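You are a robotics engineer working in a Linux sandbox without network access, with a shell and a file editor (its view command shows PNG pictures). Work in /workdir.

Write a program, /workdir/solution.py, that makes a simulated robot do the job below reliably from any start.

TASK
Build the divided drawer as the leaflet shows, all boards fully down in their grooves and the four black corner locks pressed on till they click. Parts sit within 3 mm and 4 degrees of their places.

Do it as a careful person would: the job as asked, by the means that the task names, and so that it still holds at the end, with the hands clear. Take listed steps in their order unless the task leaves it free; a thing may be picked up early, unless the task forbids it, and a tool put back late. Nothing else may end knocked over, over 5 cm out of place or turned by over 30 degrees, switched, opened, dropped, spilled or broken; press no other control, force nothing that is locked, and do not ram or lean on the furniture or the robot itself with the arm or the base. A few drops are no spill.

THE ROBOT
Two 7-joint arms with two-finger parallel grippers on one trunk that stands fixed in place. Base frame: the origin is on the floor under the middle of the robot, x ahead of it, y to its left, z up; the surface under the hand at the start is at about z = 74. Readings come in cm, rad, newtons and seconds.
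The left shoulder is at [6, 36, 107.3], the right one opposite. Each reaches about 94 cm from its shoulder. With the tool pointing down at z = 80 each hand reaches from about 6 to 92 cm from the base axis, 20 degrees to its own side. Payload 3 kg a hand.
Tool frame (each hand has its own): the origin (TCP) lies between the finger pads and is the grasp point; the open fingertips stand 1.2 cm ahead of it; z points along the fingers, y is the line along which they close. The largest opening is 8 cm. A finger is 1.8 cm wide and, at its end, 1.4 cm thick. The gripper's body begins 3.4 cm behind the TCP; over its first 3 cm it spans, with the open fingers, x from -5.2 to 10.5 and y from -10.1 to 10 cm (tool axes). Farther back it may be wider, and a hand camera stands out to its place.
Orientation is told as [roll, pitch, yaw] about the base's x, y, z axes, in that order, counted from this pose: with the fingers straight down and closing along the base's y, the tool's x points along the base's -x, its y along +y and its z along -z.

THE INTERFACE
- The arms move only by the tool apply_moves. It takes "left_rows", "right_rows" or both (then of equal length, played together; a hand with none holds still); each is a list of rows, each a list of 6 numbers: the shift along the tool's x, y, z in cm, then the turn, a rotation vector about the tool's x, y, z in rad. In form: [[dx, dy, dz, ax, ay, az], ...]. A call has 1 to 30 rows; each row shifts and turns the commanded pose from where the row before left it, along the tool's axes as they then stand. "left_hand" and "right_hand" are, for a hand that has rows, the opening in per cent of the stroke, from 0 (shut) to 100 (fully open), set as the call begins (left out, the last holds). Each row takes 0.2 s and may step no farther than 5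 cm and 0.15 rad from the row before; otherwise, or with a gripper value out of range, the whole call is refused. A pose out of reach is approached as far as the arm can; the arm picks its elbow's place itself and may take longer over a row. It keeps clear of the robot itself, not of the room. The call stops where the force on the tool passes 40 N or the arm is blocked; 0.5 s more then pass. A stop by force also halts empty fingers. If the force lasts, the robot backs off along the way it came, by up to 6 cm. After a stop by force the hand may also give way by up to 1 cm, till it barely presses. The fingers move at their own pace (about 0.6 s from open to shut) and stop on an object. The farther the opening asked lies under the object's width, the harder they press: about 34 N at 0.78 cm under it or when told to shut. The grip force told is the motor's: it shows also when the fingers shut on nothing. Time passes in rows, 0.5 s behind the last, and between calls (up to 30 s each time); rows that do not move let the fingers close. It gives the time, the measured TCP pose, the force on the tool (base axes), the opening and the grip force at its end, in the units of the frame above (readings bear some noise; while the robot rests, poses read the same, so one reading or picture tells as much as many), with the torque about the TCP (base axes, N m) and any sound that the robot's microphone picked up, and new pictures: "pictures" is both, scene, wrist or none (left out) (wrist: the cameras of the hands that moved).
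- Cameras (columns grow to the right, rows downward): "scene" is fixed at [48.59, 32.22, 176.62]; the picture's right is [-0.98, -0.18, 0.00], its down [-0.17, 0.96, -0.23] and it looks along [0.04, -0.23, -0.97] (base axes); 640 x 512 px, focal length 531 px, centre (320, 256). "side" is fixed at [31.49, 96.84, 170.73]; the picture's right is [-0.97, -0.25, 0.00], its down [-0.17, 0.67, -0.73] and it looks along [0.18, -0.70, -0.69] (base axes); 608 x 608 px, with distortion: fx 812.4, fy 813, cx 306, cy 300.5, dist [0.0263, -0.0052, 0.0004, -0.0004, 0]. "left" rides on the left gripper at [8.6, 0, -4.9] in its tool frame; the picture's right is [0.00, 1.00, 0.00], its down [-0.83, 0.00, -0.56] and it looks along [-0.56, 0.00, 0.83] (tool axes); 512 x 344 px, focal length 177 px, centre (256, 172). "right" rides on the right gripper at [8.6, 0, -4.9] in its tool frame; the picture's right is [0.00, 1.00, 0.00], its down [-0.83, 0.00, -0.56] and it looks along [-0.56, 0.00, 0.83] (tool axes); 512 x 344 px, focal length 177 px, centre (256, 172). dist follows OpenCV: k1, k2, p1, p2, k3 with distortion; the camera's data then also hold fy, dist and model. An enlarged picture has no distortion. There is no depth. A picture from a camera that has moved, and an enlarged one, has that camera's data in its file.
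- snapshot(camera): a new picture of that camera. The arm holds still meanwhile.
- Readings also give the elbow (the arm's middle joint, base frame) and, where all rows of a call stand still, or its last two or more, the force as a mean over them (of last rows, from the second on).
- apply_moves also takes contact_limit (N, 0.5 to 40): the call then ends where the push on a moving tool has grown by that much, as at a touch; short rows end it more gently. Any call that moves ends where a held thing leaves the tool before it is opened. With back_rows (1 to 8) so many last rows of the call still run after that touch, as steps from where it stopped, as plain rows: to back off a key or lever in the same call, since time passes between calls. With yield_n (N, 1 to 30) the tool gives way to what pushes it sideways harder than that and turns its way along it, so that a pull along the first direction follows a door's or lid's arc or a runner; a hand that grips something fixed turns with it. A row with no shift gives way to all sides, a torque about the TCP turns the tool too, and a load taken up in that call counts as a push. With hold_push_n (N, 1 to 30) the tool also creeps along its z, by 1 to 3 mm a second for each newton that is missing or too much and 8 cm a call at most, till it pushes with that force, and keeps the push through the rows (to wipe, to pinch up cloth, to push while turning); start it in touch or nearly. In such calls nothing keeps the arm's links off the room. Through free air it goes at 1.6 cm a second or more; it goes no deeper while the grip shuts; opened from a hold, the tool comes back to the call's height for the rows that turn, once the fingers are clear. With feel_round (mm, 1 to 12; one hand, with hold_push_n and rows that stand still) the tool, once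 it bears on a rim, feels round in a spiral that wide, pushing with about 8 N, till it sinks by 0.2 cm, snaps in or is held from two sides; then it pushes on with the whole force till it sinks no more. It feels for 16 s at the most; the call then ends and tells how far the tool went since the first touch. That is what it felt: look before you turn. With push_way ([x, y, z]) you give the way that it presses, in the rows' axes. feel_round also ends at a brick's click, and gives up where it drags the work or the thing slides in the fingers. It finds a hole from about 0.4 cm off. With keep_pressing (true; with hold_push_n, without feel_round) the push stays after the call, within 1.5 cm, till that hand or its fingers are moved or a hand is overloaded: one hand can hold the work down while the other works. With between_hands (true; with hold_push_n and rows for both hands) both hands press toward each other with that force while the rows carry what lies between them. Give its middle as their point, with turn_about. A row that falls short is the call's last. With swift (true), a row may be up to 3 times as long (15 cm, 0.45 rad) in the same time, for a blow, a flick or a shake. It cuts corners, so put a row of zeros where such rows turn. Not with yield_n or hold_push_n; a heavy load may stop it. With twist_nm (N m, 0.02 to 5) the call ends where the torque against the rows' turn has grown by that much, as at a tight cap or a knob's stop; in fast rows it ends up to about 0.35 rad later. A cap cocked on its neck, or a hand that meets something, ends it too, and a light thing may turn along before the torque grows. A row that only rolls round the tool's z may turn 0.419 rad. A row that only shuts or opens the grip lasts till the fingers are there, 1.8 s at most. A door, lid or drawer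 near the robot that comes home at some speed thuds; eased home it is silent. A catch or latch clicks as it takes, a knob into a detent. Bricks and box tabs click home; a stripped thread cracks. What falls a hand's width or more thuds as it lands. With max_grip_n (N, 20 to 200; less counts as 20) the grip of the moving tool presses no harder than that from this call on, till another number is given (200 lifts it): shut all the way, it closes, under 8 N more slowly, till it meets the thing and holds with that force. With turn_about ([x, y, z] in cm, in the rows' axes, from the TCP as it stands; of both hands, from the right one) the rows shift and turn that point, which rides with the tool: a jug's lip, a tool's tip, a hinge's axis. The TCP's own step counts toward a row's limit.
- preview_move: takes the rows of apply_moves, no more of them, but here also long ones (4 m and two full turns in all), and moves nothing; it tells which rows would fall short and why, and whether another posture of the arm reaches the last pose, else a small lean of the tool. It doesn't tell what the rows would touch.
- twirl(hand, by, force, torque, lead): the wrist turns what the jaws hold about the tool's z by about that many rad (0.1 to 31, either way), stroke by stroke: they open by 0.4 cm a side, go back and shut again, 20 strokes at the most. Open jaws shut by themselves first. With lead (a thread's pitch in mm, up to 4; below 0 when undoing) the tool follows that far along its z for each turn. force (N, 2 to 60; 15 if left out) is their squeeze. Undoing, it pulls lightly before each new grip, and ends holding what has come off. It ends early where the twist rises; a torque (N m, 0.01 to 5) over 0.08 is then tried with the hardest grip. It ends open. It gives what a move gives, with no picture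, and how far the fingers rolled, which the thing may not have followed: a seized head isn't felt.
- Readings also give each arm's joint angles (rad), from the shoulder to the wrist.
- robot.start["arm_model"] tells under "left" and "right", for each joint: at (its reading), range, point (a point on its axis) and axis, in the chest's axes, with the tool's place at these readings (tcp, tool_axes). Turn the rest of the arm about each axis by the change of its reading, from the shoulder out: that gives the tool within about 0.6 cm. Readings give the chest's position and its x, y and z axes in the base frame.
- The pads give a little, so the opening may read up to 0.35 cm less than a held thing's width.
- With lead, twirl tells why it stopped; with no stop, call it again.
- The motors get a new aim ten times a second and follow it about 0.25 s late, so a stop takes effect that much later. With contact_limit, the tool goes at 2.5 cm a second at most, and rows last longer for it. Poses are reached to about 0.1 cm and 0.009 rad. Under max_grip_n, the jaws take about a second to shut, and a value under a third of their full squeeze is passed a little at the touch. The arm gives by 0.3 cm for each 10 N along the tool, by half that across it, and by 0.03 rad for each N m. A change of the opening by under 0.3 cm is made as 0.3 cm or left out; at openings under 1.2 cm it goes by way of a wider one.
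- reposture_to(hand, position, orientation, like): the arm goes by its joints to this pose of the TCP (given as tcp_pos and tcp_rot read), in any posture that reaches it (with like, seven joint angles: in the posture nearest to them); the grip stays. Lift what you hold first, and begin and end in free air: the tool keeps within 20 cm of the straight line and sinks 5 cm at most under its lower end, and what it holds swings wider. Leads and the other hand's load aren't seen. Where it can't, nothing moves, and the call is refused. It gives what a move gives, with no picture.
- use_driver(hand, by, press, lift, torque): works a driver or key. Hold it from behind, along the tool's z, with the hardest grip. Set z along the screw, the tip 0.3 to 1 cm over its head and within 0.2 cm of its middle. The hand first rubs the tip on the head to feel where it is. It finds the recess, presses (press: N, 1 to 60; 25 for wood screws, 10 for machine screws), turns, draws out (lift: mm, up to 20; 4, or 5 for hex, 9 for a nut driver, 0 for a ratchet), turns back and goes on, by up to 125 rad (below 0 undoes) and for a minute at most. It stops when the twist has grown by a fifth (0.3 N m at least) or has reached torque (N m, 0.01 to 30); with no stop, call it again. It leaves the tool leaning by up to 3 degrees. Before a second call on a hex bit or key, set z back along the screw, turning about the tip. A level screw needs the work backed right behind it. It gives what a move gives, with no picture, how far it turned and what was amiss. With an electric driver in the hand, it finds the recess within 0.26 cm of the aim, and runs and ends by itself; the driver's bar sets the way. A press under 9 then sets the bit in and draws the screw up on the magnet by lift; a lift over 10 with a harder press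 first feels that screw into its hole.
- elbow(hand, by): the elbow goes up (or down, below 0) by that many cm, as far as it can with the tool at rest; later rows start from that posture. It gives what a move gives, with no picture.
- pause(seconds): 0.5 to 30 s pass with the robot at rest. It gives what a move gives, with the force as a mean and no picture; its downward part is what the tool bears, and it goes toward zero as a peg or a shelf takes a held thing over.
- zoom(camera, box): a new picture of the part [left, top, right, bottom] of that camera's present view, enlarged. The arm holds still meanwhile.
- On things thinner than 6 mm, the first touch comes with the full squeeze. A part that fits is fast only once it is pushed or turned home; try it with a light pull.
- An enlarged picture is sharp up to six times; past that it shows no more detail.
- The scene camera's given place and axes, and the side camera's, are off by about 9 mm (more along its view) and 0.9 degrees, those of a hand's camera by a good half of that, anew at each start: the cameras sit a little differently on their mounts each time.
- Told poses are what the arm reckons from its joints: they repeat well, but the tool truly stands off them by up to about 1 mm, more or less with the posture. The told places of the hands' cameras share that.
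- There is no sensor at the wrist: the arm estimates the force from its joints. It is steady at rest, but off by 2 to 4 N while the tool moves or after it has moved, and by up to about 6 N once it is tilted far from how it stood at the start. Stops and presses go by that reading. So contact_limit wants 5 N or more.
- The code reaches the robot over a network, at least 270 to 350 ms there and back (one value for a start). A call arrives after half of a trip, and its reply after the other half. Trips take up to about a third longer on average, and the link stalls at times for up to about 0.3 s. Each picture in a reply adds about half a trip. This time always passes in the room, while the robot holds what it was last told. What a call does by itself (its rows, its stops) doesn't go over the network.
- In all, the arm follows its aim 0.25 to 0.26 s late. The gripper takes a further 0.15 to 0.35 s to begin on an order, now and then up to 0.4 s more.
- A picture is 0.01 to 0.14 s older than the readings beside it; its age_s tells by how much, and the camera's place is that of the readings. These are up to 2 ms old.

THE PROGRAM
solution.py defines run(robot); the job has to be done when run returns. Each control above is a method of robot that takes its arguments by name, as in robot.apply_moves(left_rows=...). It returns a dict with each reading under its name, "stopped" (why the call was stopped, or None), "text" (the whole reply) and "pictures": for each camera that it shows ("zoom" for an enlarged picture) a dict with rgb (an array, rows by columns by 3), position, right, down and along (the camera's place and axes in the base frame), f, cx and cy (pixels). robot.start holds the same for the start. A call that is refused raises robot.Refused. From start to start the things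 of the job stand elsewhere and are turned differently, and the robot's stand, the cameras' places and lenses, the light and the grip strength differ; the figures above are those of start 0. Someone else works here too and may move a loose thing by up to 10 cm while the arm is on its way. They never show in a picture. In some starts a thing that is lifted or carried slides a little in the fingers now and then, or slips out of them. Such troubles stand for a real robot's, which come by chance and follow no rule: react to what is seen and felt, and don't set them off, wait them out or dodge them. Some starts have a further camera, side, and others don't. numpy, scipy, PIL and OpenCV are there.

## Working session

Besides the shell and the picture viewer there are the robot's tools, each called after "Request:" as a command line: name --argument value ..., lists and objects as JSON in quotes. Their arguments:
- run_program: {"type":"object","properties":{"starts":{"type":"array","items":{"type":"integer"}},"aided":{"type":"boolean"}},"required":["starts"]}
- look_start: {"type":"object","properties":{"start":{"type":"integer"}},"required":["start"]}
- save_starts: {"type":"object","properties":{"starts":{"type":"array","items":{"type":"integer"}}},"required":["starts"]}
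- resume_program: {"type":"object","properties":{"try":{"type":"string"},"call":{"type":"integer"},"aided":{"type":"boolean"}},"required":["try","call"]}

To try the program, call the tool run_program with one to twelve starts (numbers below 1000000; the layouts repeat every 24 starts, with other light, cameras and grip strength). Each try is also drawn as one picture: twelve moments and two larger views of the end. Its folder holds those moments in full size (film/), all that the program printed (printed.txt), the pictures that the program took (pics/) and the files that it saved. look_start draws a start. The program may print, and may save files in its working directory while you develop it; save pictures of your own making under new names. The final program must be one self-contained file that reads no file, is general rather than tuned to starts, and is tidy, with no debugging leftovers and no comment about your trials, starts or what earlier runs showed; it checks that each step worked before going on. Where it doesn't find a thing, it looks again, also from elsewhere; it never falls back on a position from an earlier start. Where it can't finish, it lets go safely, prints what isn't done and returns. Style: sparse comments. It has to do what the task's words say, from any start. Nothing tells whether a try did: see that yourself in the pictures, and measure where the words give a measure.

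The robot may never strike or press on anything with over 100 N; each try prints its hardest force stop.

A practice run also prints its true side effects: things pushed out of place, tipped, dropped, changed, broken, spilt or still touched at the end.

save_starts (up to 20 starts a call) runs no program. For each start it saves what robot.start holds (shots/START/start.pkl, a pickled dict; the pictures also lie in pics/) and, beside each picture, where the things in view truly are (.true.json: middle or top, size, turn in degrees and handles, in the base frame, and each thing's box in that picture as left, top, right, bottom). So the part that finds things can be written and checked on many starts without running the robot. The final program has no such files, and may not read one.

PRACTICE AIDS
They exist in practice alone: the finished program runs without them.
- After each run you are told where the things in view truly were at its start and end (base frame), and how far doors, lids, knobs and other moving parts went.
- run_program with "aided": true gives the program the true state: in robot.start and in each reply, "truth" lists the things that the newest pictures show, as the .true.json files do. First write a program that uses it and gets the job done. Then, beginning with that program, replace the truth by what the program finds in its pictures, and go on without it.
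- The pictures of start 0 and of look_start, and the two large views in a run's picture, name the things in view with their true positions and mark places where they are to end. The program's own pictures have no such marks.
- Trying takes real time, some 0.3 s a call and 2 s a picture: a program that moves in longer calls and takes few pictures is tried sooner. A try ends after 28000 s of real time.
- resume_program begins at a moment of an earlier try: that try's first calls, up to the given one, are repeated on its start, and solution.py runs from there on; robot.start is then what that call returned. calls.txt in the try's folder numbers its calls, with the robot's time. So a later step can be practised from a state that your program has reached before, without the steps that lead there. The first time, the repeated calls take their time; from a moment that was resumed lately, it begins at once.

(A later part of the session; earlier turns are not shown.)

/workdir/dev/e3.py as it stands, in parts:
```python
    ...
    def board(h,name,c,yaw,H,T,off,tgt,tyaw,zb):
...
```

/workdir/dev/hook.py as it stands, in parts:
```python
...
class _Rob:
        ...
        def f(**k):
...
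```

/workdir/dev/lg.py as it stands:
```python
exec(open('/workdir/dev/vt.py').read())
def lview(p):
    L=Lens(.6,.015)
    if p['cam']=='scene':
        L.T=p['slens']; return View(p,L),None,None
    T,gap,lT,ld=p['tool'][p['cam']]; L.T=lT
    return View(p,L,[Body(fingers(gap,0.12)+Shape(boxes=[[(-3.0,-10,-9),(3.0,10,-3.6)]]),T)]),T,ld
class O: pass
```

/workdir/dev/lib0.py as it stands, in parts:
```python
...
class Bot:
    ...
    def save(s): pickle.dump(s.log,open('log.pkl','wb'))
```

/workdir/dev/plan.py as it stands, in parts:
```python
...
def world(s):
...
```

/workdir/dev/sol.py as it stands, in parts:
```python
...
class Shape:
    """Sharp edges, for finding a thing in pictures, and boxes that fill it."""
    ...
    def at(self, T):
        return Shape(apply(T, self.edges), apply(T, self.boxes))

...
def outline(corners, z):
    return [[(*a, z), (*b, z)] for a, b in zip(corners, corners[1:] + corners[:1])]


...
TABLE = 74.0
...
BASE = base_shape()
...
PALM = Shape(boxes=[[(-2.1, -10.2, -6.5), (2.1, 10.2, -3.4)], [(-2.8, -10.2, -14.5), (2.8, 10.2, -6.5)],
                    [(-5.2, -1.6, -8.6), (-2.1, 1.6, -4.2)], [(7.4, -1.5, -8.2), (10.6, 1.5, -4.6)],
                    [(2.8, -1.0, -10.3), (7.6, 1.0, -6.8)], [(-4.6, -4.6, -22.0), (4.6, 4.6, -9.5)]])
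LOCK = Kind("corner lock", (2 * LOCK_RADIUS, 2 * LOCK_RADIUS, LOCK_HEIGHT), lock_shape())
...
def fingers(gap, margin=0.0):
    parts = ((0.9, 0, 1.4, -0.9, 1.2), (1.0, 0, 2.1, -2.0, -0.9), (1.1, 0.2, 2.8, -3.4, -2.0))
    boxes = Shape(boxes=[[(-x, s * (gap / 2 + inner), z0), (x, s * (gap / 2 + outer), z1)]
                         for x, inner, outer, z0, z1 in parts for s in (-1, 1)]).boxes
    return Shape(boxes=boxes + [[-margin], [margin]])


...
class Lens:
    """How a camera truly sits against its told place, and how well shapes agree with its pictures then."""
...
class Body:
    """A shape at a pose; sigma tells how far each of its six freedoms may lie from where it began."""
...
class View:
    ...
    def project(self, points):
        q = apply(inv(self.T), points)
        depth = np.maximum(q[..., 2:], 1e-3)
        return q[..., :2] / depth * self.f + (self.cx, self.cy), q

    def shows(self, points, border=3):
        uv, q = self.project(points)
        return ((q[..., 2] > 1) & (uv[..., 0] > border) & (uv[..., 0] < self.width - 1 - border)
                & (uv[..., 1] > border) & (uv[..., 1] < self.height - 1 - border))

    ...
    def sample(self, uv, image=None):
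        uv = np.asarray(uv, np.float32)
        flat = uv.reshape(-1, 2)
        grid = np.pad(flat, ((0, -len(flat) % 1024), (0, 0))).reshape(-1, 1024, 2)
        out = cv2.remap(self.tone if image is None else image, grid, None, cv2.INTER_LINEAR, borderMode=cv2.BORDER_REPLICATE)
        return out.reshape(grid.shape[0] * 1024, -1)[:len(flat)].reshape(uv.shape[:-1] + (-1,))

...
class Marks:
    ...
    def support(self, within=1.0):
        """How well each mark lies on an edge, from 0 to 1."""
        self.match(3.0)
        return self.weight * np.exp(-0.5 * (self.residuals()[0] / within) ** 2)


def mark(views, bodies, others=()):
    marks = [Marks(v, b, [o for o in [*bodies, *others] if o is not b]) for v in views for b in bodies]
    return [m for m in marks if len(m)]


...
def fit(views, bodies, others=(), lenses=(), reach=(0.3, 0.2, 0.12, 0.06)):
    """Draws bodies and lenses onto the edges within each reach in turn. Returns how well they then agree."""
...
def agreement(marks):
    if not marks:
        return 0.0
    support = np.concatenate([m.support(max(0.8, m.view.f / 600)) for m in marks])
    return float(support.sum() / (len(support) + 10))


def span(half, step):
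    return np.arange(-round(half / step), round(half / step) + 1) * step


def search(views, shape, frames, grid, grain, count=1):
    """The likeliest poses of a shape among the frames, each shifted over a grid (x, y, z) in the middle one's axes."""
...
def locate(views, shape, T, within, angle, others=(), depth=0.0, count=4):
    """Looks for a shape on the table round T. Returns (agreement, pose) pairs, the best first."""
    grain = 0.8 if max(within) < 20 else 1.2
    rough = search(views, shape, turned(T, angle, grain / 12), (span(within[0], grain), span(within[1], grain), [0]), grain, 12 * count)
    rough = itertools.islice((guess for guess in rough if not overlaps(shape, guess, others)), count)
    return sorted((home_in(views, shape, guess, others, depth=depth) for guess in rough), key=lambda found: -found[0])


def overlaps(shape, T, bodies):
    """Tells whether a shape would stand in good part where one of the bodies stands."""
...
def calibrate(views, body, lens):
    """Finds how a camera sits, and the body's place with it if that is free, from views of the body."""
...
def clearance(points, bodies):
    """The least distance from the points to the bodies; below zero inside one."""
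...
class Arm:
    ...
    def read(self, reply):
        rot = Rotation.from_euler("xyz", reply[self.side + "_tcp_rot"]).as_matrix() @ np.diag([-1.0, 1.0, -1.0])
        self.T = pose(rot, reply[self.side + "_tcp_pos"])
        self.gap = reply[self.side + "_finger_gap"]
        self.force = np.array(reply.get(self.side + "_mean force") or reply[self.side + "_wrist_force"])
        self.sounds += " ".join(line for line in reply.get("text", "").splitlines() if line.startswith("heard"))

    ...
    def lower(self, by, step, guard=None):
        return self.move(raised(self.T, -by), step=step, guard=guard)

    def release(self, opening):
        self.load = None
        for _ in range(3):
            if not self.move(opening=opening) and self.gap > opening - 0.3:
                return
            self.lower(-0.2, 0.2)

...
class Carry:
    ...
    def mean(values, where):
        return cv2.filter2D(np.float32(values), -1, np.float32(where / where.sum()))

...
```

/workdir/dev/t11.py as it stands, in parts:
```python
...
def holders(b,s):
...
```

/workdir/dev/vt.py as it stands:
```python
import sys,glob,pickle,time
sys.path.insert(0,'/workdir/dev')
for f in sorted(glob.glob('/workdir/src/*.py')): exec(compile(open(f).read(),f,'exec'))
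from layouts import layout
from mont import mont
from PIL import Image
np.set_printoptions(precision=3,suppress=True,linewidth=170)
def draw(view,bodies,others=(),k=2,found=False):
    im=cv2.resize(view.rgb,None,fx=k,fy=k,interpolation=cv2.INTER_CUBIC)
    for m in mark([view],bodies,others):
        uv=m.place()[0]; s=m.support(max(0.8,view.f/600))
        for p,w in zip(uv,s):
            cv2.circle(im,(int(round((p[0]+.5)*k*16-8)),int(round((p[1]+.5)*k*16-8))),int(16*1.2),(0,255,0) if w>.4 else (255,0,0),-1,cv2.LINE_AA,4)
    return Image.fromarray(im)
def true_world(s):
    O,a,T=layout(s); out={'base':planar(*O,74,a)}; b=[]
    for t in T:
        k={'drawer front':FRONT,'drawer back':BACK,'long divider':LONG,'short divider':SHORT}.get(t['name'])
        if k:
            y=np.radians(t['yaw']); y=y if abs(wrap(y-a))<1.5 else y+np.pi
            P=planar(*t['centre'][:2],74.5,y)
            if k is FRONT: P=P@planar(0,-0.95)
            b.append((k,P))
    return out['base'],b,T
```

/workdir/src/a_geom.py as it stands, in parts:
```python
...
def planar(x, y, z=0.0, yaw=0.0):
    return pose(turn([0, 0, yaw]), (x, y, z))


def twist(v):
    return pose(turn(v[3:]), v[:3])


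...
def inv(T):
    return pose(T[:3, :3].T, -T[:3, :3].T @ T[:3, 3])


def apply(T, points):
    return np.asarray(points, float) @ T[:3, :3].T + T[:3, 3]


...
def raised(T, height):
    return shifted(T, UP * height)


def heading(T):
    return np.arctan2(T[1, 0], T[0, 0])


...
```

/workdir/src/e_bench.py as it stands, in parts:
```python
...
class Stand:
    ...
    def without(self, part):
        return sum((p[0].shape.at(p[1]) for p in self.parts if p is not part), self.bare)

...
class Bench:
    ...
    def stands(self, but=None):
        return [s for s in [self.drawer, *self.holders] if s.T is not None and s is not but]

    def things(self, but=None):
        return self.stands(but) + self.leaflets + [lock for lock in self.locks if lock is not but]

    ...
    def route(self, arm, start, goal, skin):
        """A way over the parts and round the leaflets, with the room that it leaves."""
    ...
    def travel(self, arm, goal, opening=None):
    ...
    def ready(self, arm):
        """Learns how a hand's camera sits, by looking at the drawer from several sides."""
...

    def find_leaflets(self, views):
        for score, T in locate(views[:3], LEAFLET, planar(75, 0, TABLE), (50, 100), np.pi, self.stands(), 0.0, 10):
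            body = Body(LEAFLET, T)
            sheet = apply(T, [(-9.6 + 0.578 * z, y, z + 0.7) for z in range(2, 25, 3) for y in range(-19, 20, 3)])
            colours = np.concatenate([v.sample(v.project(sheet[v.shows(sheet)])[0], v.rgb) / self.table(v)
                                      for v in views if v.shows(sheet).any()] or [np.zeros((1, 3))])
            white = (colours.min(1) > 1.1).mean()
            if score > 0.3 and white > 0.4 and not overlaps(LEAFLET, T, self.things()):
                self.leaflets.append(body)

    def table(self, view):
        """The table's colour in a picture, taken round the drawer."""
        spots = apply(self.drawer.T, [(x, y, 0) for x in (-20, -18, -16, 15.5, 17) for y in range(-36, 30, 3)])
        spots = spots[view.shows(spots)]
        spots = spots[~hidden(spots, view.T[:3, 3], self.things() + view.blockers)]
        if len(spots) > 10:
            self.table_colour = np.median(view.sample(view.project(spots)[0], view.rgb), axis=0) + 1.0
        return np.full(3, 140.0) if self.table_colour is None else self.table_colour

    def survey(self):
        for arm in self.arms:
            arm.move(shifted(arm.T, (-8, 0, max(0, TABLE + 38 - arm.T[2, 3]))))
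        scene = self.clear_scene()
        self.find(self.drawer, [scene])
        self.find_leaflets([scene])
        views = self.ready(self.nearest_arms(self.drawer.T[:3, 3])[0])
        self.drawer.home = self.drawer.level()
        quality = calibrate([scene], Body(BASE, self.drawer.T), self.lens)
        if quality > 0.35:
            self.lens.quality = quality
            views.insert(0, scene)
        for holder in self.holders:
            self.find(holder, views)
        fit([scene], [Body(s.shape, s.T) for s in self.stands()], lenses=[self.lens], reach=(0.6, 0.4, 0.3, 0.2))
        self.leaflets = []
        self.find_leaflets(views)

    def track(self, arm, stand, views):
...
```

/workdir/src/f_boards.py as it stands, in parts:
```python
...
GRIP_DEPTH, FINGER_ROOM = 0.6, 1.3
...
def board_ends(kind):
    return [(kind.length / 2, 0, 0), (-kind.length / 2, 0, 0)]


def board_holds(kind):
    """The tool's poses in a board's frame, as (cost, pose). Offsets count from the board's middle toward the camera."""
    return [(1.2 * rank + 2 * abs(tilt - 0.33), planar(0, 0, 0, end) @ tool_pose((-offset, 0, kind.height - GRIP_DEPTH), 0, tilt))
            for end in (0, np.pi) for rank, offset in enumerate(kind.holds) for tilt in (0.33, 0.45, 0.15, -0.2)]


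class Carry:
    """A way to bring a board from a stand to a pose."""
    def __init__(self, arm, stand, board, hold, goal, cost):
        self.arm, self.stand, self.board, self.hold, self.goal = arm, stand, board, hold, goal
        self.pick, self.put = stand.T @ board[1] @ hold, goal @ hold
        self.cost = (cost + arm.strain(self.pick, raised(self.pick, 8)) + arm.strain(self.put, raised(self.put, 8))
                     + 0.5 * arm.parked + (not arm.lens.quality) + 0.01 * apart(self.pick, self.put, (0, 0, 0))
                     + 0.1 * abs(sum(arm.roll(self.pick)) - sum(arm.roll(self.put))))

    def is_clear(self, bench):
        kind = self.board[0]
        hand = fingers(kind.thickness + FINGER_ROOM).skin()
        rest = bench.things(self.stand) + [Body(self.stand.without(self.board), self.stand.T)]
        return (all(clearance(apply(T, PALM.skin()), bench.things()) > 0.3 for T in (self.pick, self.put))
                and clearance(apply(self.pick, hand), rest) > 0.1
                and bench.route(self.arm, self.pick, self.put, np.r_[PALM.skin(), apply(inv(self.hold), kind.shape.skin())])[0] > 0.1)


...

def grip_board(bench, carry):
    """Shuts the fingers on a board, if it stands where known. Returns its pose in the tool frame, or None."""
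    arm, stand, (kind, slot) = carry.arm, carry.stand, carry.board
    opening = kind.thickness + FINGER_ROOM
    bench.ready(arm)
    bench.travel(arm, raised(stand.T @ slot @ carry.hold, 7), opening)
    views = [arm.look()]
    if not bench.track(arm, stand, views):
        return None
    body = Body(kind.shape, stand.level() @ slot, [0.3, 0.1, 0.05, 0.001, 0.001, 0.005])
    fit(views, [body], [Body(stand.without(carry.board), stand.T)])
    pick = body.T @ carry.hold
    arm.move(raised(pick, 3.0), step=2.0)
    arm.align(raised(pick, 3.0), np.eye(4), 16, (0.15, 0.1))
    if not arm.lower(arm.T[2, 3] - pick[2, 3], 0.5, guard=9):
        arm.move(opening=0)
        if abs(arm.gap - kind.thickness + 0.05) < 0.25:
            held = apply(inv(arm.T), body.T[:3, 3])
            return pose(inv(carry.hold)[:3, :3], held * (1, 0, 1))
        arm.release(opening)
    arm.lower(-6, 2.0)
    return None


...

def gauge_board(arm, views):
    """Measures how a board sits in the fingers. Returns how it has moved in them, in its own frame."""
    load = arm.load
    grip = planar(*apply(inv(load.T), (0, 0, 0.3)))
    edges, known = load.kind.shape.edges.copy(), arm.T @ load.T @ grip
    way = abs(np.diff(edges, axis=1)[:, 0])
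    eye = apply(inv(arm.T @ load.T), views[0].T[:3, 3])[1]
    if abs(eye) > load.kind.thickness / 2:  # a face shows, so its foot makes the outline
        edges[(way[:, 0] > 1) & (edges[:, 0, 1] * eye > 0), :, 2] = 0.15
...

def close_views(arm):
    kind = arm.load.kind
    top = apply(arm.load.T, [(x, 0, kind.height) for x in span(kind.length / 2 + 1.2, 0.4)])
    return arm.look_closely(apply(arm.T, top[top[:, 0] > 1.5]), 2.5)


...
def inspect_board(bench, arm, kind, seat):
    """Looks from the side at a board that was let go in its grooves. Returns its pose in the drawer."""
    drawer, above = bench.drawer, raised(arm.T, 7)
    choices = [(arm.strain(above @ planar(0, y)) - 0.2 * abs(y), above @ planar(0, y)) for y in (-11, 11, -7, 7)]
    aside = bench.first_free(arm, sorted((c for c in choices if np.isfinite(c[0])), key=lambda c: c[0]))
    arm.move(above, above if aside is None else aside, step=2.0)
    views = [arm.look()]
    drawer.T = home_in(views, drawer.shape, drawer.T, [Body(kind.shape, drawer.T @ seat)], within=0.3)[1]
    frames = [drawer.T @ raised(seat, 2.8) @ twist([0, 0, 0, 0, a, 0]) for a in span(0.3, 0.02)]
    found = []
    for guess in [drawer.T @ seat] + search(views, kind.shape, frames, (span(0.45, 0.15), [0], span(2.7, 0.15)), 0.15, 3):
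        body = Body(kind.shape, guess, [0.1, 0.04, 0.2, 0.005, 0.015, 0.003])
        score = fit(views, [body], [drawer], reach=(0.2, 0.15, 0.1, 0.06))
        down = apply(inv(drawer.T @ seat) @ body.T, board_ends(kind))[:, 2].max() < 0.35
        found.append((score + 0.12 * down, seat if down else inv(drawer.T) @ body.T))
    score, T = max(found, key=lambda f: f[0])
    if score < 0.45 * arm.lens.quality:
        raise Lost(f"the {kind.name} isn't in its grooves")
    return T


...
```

View /workdir/pics/a.png

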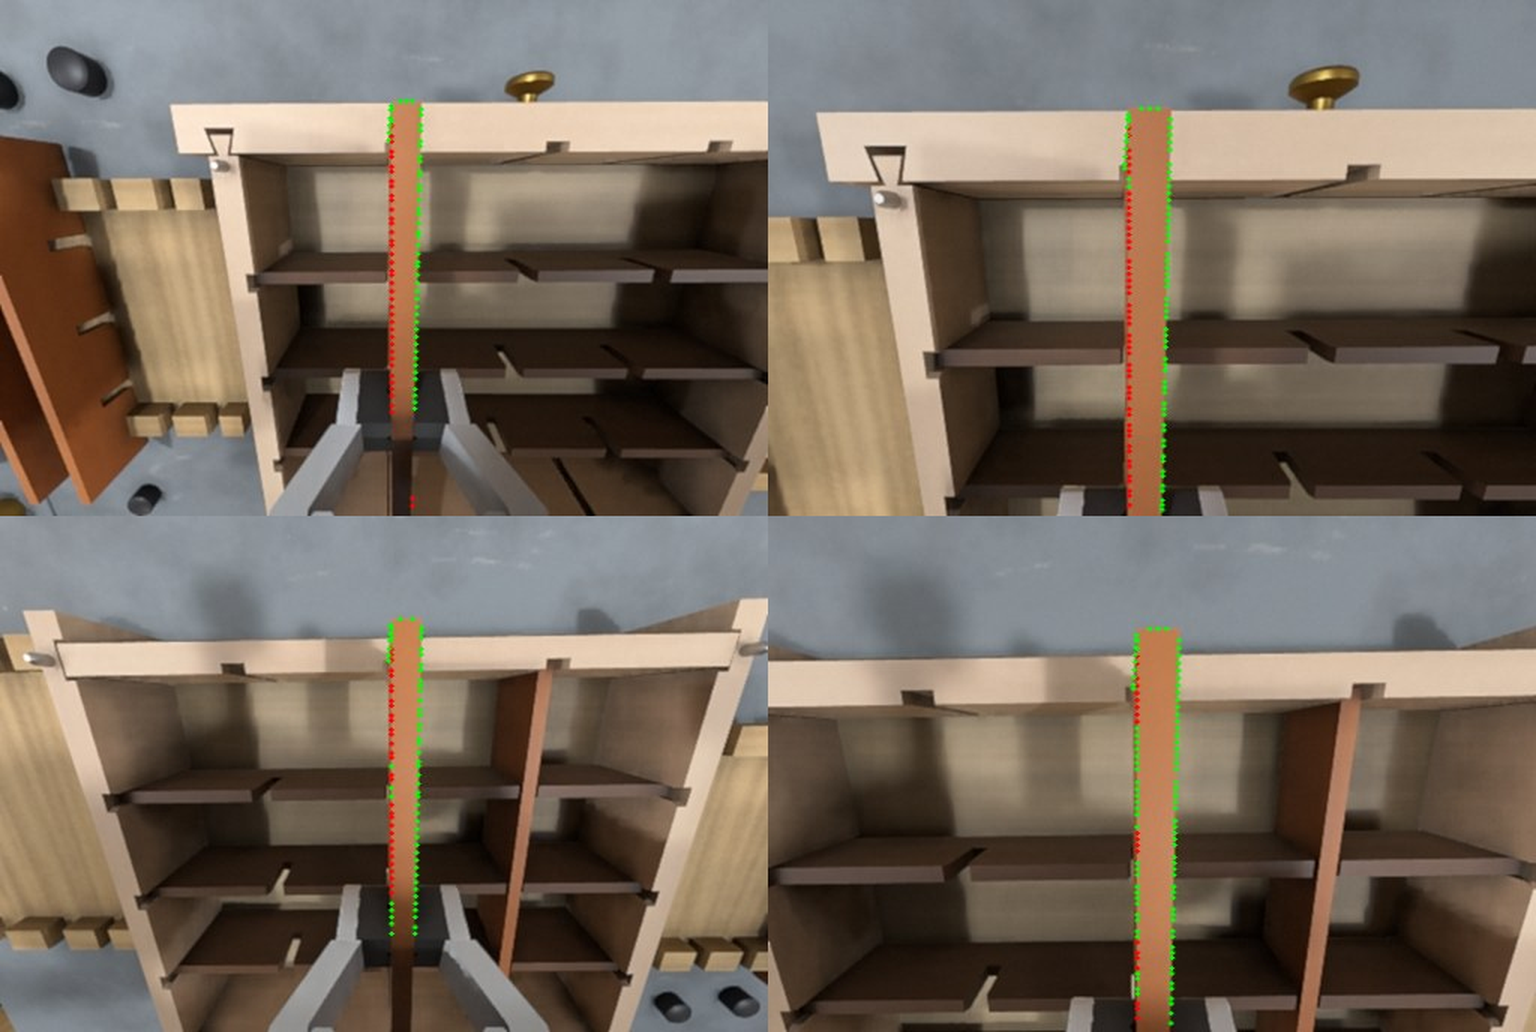

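```bash
cd /workdir; python3 - <<'EOF'
s=open('src/f_boards.py').read()
i=s.index('def gauge_board'); j=s.index('def close_views')
s=s[:i]+'''def board_guesses(views, shape, known):
    """Fits a held board in several ways, about its point of grip. Yields (merit, pose)."""
    way = abs(np.diff(shape.edges, axis=1)[:, 0])
    sides, ends = (Shape(shape.edges[keep], shape.boxes) for keep in (way[:, 0] > 1, (way[:, 0] < 1) & (way[:, 1] > 0.1)))

    def merit(T):
        on_ends = [m.support(max(0.8, m.view.f / 600)) for m in mark(views, [Body(ends, T)])]
        on_ends = np.concatenate(on_ends + [np.zeros(0)])
        return agreement(mark(views, [Body(sides, T)])) + 0.5 * (on_ends - 0.4).sum() / (len(on_ends) + 4)

    steady = Body(shape, known, [0.15, 0.1, 0.05, 0.003, 0.004, 0.005])
    fit(views, [steady], reach=(0.2, 0.15, 0.1, 0.06, 0.05, 0.04))
    yield merit(steady.T) + 0.06, steady.T
    for pitch, drop in ((0, 0), (0.15, 0), (-0.15, 0), (0, 0.8)):
        line = Body(sides, known @ twist([0, 0, -drop, 0, pitch, 0]), [0.001, 0.1, 0.3, 0.003, 0.2, 0.005])
        fit(views, [line], reach=(0.25, 0.2, 0.12, 0.08, 0.05, 0.04))
        for guess in [line.T] + search(views, ends, [line.T], (span(2.5, 0.05), [0], [0]), 0.08, 2):
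            body = Body(shape, guess, [0.3, 0.1, 0.1, 0.003, 0.05, 0.005])
            fit(views, [body], reach=(0.1, 0.06, 0.05, 0.04))
            yield merit(body.T) - 0.03 * np.linalg.norm(body.T[:3, 3] - known[:3, 3]), body.T


def gauge_board(arm, views):
    """Measures how a board sits in the fingers. Returns how it has moved in them, in its own frame."""
    load, shapes = arm.load, [arm.load.kind.shape]
    eye = apply(inv(arm.T @ load.T), views[0].T[:3, 3])[1]
    if abs(eye) > load.kind.thickness / 2:  # a face shows, so its foot may make the outline
        edges = shapes[0].edges.copy()
        edges[(abs(edges[:, 1, 0] - edges[:, 0, 0]) > 1) & (edges[:, 0, 1] * eye > 0), :, 2] = 0.15
        shapes.append(Shape(edges, shapes[0].boxes))
    grip = planar(*apply(inv(load.T), (0, 0, 0.3)))
    found = [guess for shape in shapes for guess in board_guesses(views, shape.at(inv(grip)), arm.T @ load.T @ grip)]
    before, load.T = load.T, inv(arm.T) @ max(found, key=lambda f: f[0])[1] @ inv(grip)
    return inv(before) @ load.T


'''+s[j:]
s=s.replace("board_ends(kind))[:, 2].max() < 0.35","board_ends(kind))[:, 2].max() < 0.55")
i=s.index('    def is_clear'); j=s.index('def grip_board')
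s=s[:i]+'''    def weigh_room(self, bench):
        """Adds to the cost where the hand has little room, and chooses the fingers' opening."""
        kind = self.board[0]
        rest = bench.things(self.stand) + [Body(self.stand.without(self.board), self.stand.T)]
        for self.opening in (kind.thickness + FINGER_ROOM, kind.thickness + 0.7):
            beside = clearance(apply(self.pick, fingers(self.opening).skin()), rest)
            if beside > 0.25:
                break
        above = min(clearance(apply(T, PALM.skin()), bench.things()) for T in (self.pick, self.put))
        skin = np.r_[PALM.skin(), apply(inv(self.hold), kind.shape.skin())]
        if beside < -0.3 or above < 0.1 or bench.route(self.arm, self.pick, self.put, skin)[0] < 0.1:
            self.cost = np.inf
        self.cost += 8 * max(0, 0.2 - beside) + 8 * max(0, 0.45 - above)


def cheapest(plans, weigh):
    """The plan that costs least once weigh has added to its cost, or None."""
    best = None
    for plan in sorted(plans, key=lambda p: p.cost):
        if plan.cost >= (np.inf if best is None else best.cost):
            break
        weigh(plan)
        if plan.cost < (np.inf if best is None else best.cost):
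            best = plan
    return best


def easiest_carry(bench, sources, goals):
    """The best way for one of the (stand, board) pairs to one of the goals, or None."""
    return cheapest((Carry(arm, stand, board, hold, goal, cost) for arm in bench.arms for stand, board in sources
                     for goal in goals for cost, hold in board_holds(board[0])), lambda carry: carry.weigh_room(bench))


'''+s[j:]
s=s.replace('''    opening = kind.thickness + FINGER_ROOM
    bench.ready(arm)
    bench.travel(arm, raised(stand.T @ slot @ carry.hold, 7), opening)''','''    bench.ready(arm)
    bench.travel(arm, raised(stand.T @ slot @ carry.hold, 7), carry.opening)''')
s=s.replace('''        arm.release(opening)
    arm.lower(-6, 2.0)
    return None''','''        arm.release(carry.opening)
    arm.lower(-6, 2.0)
    return None''')
s=s.replace("self.arm, self.stand, self.board, self.hold, self.goal = arm, stand, board, hold, goal\n","self.arm, self.stand, self.board, self.hold, self.goal = arm, stand, board, hold, goal\n        self.opening = None\n")
open('src/f_boards.py','w').write(s)

s=open('src/e_bench.py').read()
i=s.index('    def find_leaflets'); j=s.index('    def table(')
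s=s[:i]+'''    def find_leaflets(self, views):
        """Finds the stands with white sheets that face the robot."""
        self.leaflets, others = [], self.stands()
        guesses = [T for view in views for _, T in locate([view], LEAFLET, planar(80, 0, TABLE), (40, 80), 1.0, others)]
        for score, T in sorted((home_in(views, LEAFLET, T, others) for T in guesses), key=lambda f: -f[0]):
            sheet = apply(T, [(-9.6 + 0.578 * z, y, z + 0.7) for z in range(2, 25, 3) for y in range(-19, 20, 3)])
            colours = np.concatenate([v.sample(v.project(sheet[v.shows(sheet)])[0], v.rgb) / self.table(v)
                                      for v in views if v.shows(sheet).any()] or [np.zeros((1, 3))])
            if score > 0.35 and (colours.min(1) > 1.1).mean() > 0.35 and not overlaps(LEAFLET, T, self.things()):
                self.leaflets.append(Body(LEAFLET, T))

'''+s[j:]
s=s.replace("        self.leaflets = []\n        self.find_leaflets(views)\n","        self.find_leaflets(views)\n")
open('src/e_bench.py','w').write(s)
EOF
python3 dev/t15.py 017_start7 017_start5 016_start1 016_start3 016_start5 016_start7 2>&1 | cut -c1-170
cat > dev/t20.py <<'EOF'
MAIN=False; exec(open('/workdir/dev/plan.py').read())
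for s in list(range(24))+[32,36,46,60]+list(range(1000,1008)):
    st=pickle.load(open(f'shots/{s}/start.pkl','rb')); b=world(s%24); b.drawer.T=true_world(s)[0]; holders(b,s)
    lens=Lens(1,.02); v=View(st['pictures']['scene'],lens)
    q=calibrate([v],Body(BASE,b.drawer.T),lens)
    if q<.3: lens.T=np.eye(4)
    t=time.time(); b.find_leaflets([v])
    print(s,round(q,2),[(apply(inv(b.drawer.T),l.T[:3,3])[:2].round().tolist(),round(np.degrees(heading(l.T))),round(agreement(mark([v],[l],b.stands())),2)) for l in b.leaflets],round(time.time()-t,1),flush=True)
EOF
python3 dev/t20.py
```

```text
017_start7 
  front 23:1.4/0.6(0.1,0.1) 27:0.2/0.9(0,0.1) 
  front 41:0.5/0.2(0.1,0.1) 47:0/0.6(0,0.1) 
  back 61:0.5/0.4(0,0) 65:0.4/0.2(0,0) 
  long div 79:0.4/0.4(-0.1,-0.1) 84:0.1/0.4(-0.1,-0.1) 
  long div 98:0.4/0.4(0,0) 106:0.3/0.2(-0.1,0) 
  long div 120:0.4/0.4(0,-0.1) 124:0/0.2(0,0) 
  short di 138:0.3/0.2(0.1,0) 142:2.3/2.2(0,0) 
  short di 156:0.4/0.7(0,-0.1) 159:2.5/2.0(0,-0.1) 164:2.1/1.8(0,-0.1) 
  short di 179:0/0.2(0,-0.1) 186:0.1/0.5(0,-0.2)
017_start5 
  front 23:0.3/0.4(0,-0.1) 27:0.1/0.4(0,0) 
  back 41:0.4/0.6(0,-0.1) 46:0.3/0.4(0.1,-0.2) 
  long div 60:0.2/0(0,-0.1) 65:0.3/0.4(0,0) 
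  long div 79:0/0.2(0,-0.1) 84:0.3/0(0,-0.1) 
  long div 98:0.1/0.2(0,-0.1) 102:0.2/0.2(0,0) 
  short di 116:0.2/0(0,0) 120:0.1/0(0.1,-0.1) 
  short di 134:0/0(0.1,-0.1) 139:0/0.2(0,-0.1) 
  short di 153:0.3/0.5(0,-0.1) 157:0.2/0.2(0.1,-0.1)
016_start1 
  front 36:0.1/0(0,0) 40:0.4/0.4(0,-0.1) 
  back 54:0.1/0(0,-0.1) 58:0.1/0.2(0,0) 
  long div 71:0.1/0.2(0,-0.1) 76:0.4/0.2(0,0) 
  long div 89:0/0(0,0) 94:0.4/0.4(0,-0.1) 
  long div 107:0.1/0(0,-0.1) 111:0.1/0.2(0,-0.1) 
  short di 124:0.2/0.3(0,0) 129:0/0(0,-0.1) 
  short di 142:0/0(0,-0.1) 146:0/0.2(0,-0.1) 
  short di 170:0.4/0.5(-0.1,0.1) 174:0.4/0.5(-0.1,0) 178:3.8/3.8(0,0.1) 182:4.4/4.8(-0.1,0.1) 186:3.9/4.3(-0.1,0.1) 190:6.2/6.6(-0.2,0) 194:4.2/4.5(-0.1,0.1) 198:4.4/7.3(
016_start3 
  front 22:0.1/0.4(-0.1,0) 28:0.1/0.2(0,0.1) 
  back 41:0.3/0.2(0.1,0) 45:0.5/0.6(0,0) 
  long div 58:0.2/0.6(0,0) 63:0.1/0.9(0,-0.1) 
  long div 76:0.1/0.2(0,0) 82:0.2/0.4(-0.1,0)
016_start5 
  front 23:0.1/0(0,0) 31:0.3/0.4(0.1,-0.1) 
  back 44:0/0(0,-0.1) 50:0.1/0(0.1,-0.1) 
  long div 63:0.1/0.2(0,-0.1) 67:0/0.2(0.1,0) 71:3.4/3.0(0,0) 75:4.2/4.5(0,0) 79:6.0/6.4(0.1,0) 82:2.9/3.4(0,0) 86:3.4/3.6(0.1,0) 91:11.6/12.2(0.1,0) 94:3.7/4.3(0,0) 98:3
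  long div 131:0.1/0.2(0,-0.1) 135:2.0/4.1(0.1,0.2) 139:0.4/1.9(0.1,0.2) 142:2.7/4.7(0.2,0.2) 146:0.9/2.8(0.1,0.3) 151:1.0/3.2(0.1,0.2) 158:1.2/3.2(0.2,0.2) 163:1.1/2.8(0
  long div 199:0/0.2(0,-0.1) 203:2.9/4.3(0,0.1) 208:10.5/11.8(-0.1,0.2) 211:3.3/4.7(-0.1,0.2) 215:3.6/4.7(0,0.1) 219:1.1/2.3(-0.1,0.2) 222:1.5/0.4(-0.1,0.1) 226:2.0/0.9(0
  short di 239:0.2/0.2(0.1,0.1) 244:2.5/2.5(0.1,0) 
  short di 257:0.1/0.2(0.1,0) 264:1.5/1.8(0,0) 269:1.9/0.2(0.1,-0.1) 274:1.8/0.2(0,-0.1) 279:1.8/0(0,-0.1) 283:1.6/0.5(0.1,-0.1) 288:1.6/0(0,-0.1) 294:1.9/0.2(0.1,-0.1) 2
016_start7 
  front 23:0.3/0.2(0,0) 29:0.1/0.2(0.1,-0.1) 
  back 42:0/0.2(0,-0.1) 47:0.1/0(0,-0.1) 
  long div 60:0.1/0.2(0,-0.1) 63:6.7/6.7(0,-0.1) 67:6.6/6.4(0,-0.1) 71:4.5/4.3(0,-0.1) 74:7.7/7.3(-0.1,-0.1) 80:5.6/5.4(0,-0.1) 85:5.9/5.6(0,-0.1) 90:5.7/5.1(0,-0.2) 95:5
0 0.65 [([34.0, -0.0], -10, 0.54)] 1.4
1 0.53 [([35.0, -3.0], 0, 0.61)] 1.3
2 0.75 [([37.0, -12.0], 0, 0.59)] 1.3
3 0.39 [([28.0, 5.0], 5, 0.52)] 1.3
4 0.59 [([33.0, 7.0], 8, 0.74)] 1.2
5 0.77 [([33.0, 3.0], -10, 0.77)] 1.2
6 0.75 [([31.0, -13.0], -2, 0.74)] 1.2
7 0.74 [([31.0, -8.0], -3, 0.76)] 1.2
8 0.7 [([33.0, -9.0], 50, 0.54)] 1.2
9 0.71 [([34.0, -0.0], -7, 0.65)] 1.1
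10 0.47 [([35.0, 6.0], 0, 0.57), ([-12.0, -12.0], 0, 0.42)] 1.2
11 0.75 [([32.0, 9.0], 33, 0.63)] 1.3
12 0.5 [([31.0, -6.0], -17, 0.67), ([-12.0, 15.0], 0, 0.44)] 1.2
13 0.49 [([37.0, -9.0], -2, 0.53)] 1.3
14 0.7 [([29.0, -7.0], 2, 0.61)] 1.2
15 0.76 [([30.0, 9.0], 7, 0.79)] 1.3
16 0.74 [([33.0, 5.0], 5, 0.49)] 1.2
17 0.72 [([32.0, -7.0], 44, 0.67)] 1.2
18 0.79 [([33.0, -8.0], 4, 0.75)] 1.2
19 0.65 [([30.0, -8.0], 0, 0.52)] 1.1
20 0.73 [([36.0, -12.0], -1, 0.69)] 1.2
21 0.74 [([32.0, -12.0], 8, 0.54)] 1.2
22 0.75 [([26.0, 12.0], 2, 0.54)] 1.2
23 0.74 [([32.0, 10.0], -1, 0.59)] 1.2
32 0.64 [([33.0, -9.0], 50, 0.55)] 1.2
36 0.75 [([31.0, -6.0], -17, 0.63)] 1.3
46 0.77 [([27.0, 12.0], 2, 0.66)] 1.3
60 0.68 [([31.0, -6.0], -17, 0.64)] 1.3
1000 0.7 [([33.0, 5.0], 6, 0.44)] 1.1
1001 0.69 [([32.0, -7.0], 45, 0.63)] 1.2
1002 0.44 [([33.0, -8.0], 4, 0.77), ([-12.0, -6.0], 0, 0.41)] 1.2
1003 0.72 [([30.0, -8.0], 0, 0.76)] 1.1
1004 0.27 [([37.0, -13.0], -1, 0.59)] 1.3
1005 0.7 [([31.0, -1.0], 8, 0.56)] 1.2
1006 0.72 [([27.0, 23.0], 2, 0.56)] 1.2
1007 0.72 [([32.0, 10.0], -1, 0.6)] 1.3
```

```bash
cd /workdir; cat > dev/t21.py <<'EOF'
exec(open('/workdir/dev/lg.py').read())
tab=[];held=[]
for run in ('017_start5','017_start7'):
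    L=pickle.load(open(f'runs/{run}/log.pkl','rb'))
    for i,p in enumerate(L[:-1]):
        if p['cam']=='scene' or L[i+1]['f']<=p['f'] or L[i+1]['cam']!=p['cam'] or not p['truth']: continue
        T,gap,lT,ld=p['tool'][p['cam']]
        tr=p['truth']['things'] if isinstance(p['truth'],dict) else p['truth']
        lk=[t for t in tr if t['name']=='corner lock' and np.linalg.norm(np.array(t['centre'])-T[:3,3])<8.5]
        if not lk or not 2<gap<4: continue
        t=min(lk,key=lambda t:np.linalg.norm(np.array(t['centre'])-T[:3,3]))
        if np.linalg.norm(np.array(t['centre'][:2])-T[:2,3])>1.5: continue
        (held if ld is not None else tab).append(([lview(p)[0],lview(L[i+1])[0]],t,T,ld))
print(len(tab),len(held))
ims=[]
for vs,t,T,ld in tab+held:
    v=vs[1]; c=v.project(np.array(t['centre']))[0]; r=int(1.9*v.f/np.linalg.norm(v.T[:3,3]-t['centre']))
    im=cv2.getRectSubPix(v.rgb,(2*r,2*r),tuple(map(float,c))); im=cv2.resize(im,(300,300),interpolation=cv2.INTER_CUBIC)
    ims.append(np.uint8(255*(im/255)**.6))
    if ld is not None: print(t['centre'],t['tilt'],t['size'],apply(T@ld,(0,0,.65)))
ims+= [ims[0]*0]*(-len(ims)%5)
Image.fromarray(np.vstack([np.hstack(ims[i:i+5]) for i in range(0,len(ims),5)])).save('pics/a.png')
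def ring(r,z): return outline([(r*np.cos(a),r*np.sin(a)) for a in np.arange(16)*np.pi/8],z)
for rt,rb,zt,zb in [(1.1,1.1,1.3,.02),(1.05,1.05,1.3,.02),(1.1,1.1,1.3,.15),(1.1,1.1,1.2,.1),(1.05,1.05,1.3,.1),(1.1,1.0,1.3,.02),(1.0,1.1,1.3,.02),(1.07,1.07,1.25,0.05),(1.1,1.1,1.3,.3),(1.0,1.0,1.3,.02)]:
    sh=Shape(ring(rt,zt)+ring(rb,zb),LOCK.shape.boxes*(min(rt,rb)/1.1,min(rt,rb)/1.1,1)); sc=[]
    for vs,t,T,ld in tab+held:
        b=Body(sh,planar(*t['centre'][:2],74) if ld is None else T@ld,[.5,.5,.05,.002,.002,.002]); sc.append(fit(vs,[b],reach=(.3,.2,.15,.1)))
    print(rt,rb,zt,zb,np.round(sc,2),np.mean(sc).round(3))
EOF
python3 dev/t21.py
```

```text
23 5
[64.4, 7.9, 82.3] 0 [2.2, 2.2, 1.3] [64.348  7.794 82.285]
[64.5, -20.3, 82.2] 1 [2.2, 2.2, 1.3] [ 64.399 -20.299  82.176]
[59.4, 12.7, 82.3] 0 [2.2, 2.2, 1.3] [59.329 12.756 82.342]
[59.5, -15.5, 82.2] 0 [2.2, 2.2, 1.3] [ 59.578 -15.429  82.195]
[36.8, -15.2, 82.3] 0 [2.2, 2.2, 1.3] [ 36.781 -15.166  82.319]
1.1 1.1 1.3 0.02 [0.55 0.49 0.07 0.07 0.08 0.06 0.08 0.07 0.06 0.07 0.1  0.1  0.11 0.1  0.09 0.09 0.09 0.1  0.11 0.1  0.45 0.43 0.5  0.47 0.51 0.45 0.37 0.49] 0.224
1.05 1.05 1.3 0.02 [0.52 0.49 0.07 0.07 0.08 0.08 0.08 0.08 0.07 0.07 0.11 0.1  0.13 0.1  0.09 0.12 0.1  0.11 0.1  0.11 0.45 0.44 0.44 0.43 0.42 0.4  0.46 0.39] 0.217
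1.1 1.1 1.3 0.15 [0.65 0.59 0.06 0.07 0.08 0.06 0.07 0.07 0.06 0.07 0.1  0.09 0.11 0.1  0.09 0.11 0.1  0.09 0.09 0.09 0.54 0.51 0.57 0.54 0.58 0.47 0.48 0.54] 0.25
1.1 1.1 1.2 0.1 [0.68 0.6  0.07 0.07 0.07 0.08 0.07 0.07 0.07 0.07 0.09 0.1  0.11 0.09 0.09 0.12 0.1  0.11 0.09 0.09 0.57 0.55 0.56 0.59 0.64 0.58 0.52 0.57] 0.265
1.05 1.05 1.3 0.1 [0.52 0.49 0.07 0.07 0.08 0.07 0.08 0.08 0.07 0.07 0.11 0.1  0.13 0.1  0.1  0.12 0.1  0.1  0.1  0.11 0.44 0.46 0.42 0.49 0.45 0.46 0.48 0.42] 0.225
1.1 1.0 1.3 0.02 [0.61 0.6  0.07 0.08 0.08 0.07 0.08 0.08 0.07 0.07 0.1  0.1  0.12 0.1  0.1  0.12 0.11 0.1  0.1  0.1  0.54 0.55 0.52 0.56 0.59 0.52 0.45 0.53] 0.255
1.0 1.1 1.3 0.02 [0.49 0.46 0.05 0.06 0.06 0.07 0.06 0.06 0.05 0.05 0.07 0.09 0.12 0.09 0.09 0.1  0.07 0.1  0.08 0.08 0.39 0.38 0.4  0.45 0.42 0.46 0.44 0.38] 0.201
1.07 1.07 1.25 0.05 [0.58 0.54 0.06 0.08 0.07 0.09 0.08 0.07 0.08 0.08 0.1  0.11 0.13 0.11 0.09 0.13 0.11 0.12 0.11 0.12 0.5  0.48 0.45 0.49 0.48 0.46 0.48 0.47] 0.237
1.1 1.1 1.3 0.3 [0.67 0.58 0.07 0.07 0.07 0.06 0.07 0.07 0.07 0.07 0.1  0.08 0.11 0.09 0.09 0.11 0.1  0.09 0.1  0.09 0.54 0.56 0.56 0.6  0.58 0.6  0.5  0.5 ] 0.258
1.0 1.0 1.3 0.02 [0.39 0.4  0.06 0.06 0.06 0.06 0.07 0.06 0.06 0.06 0.09 0.1  0.14 0.1  0.1  0.09 0.08 0.1  0.11 0.1  0.37 0.35 0.31 0.43 0.41 0.41 0.43 0.31] 0.19
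```

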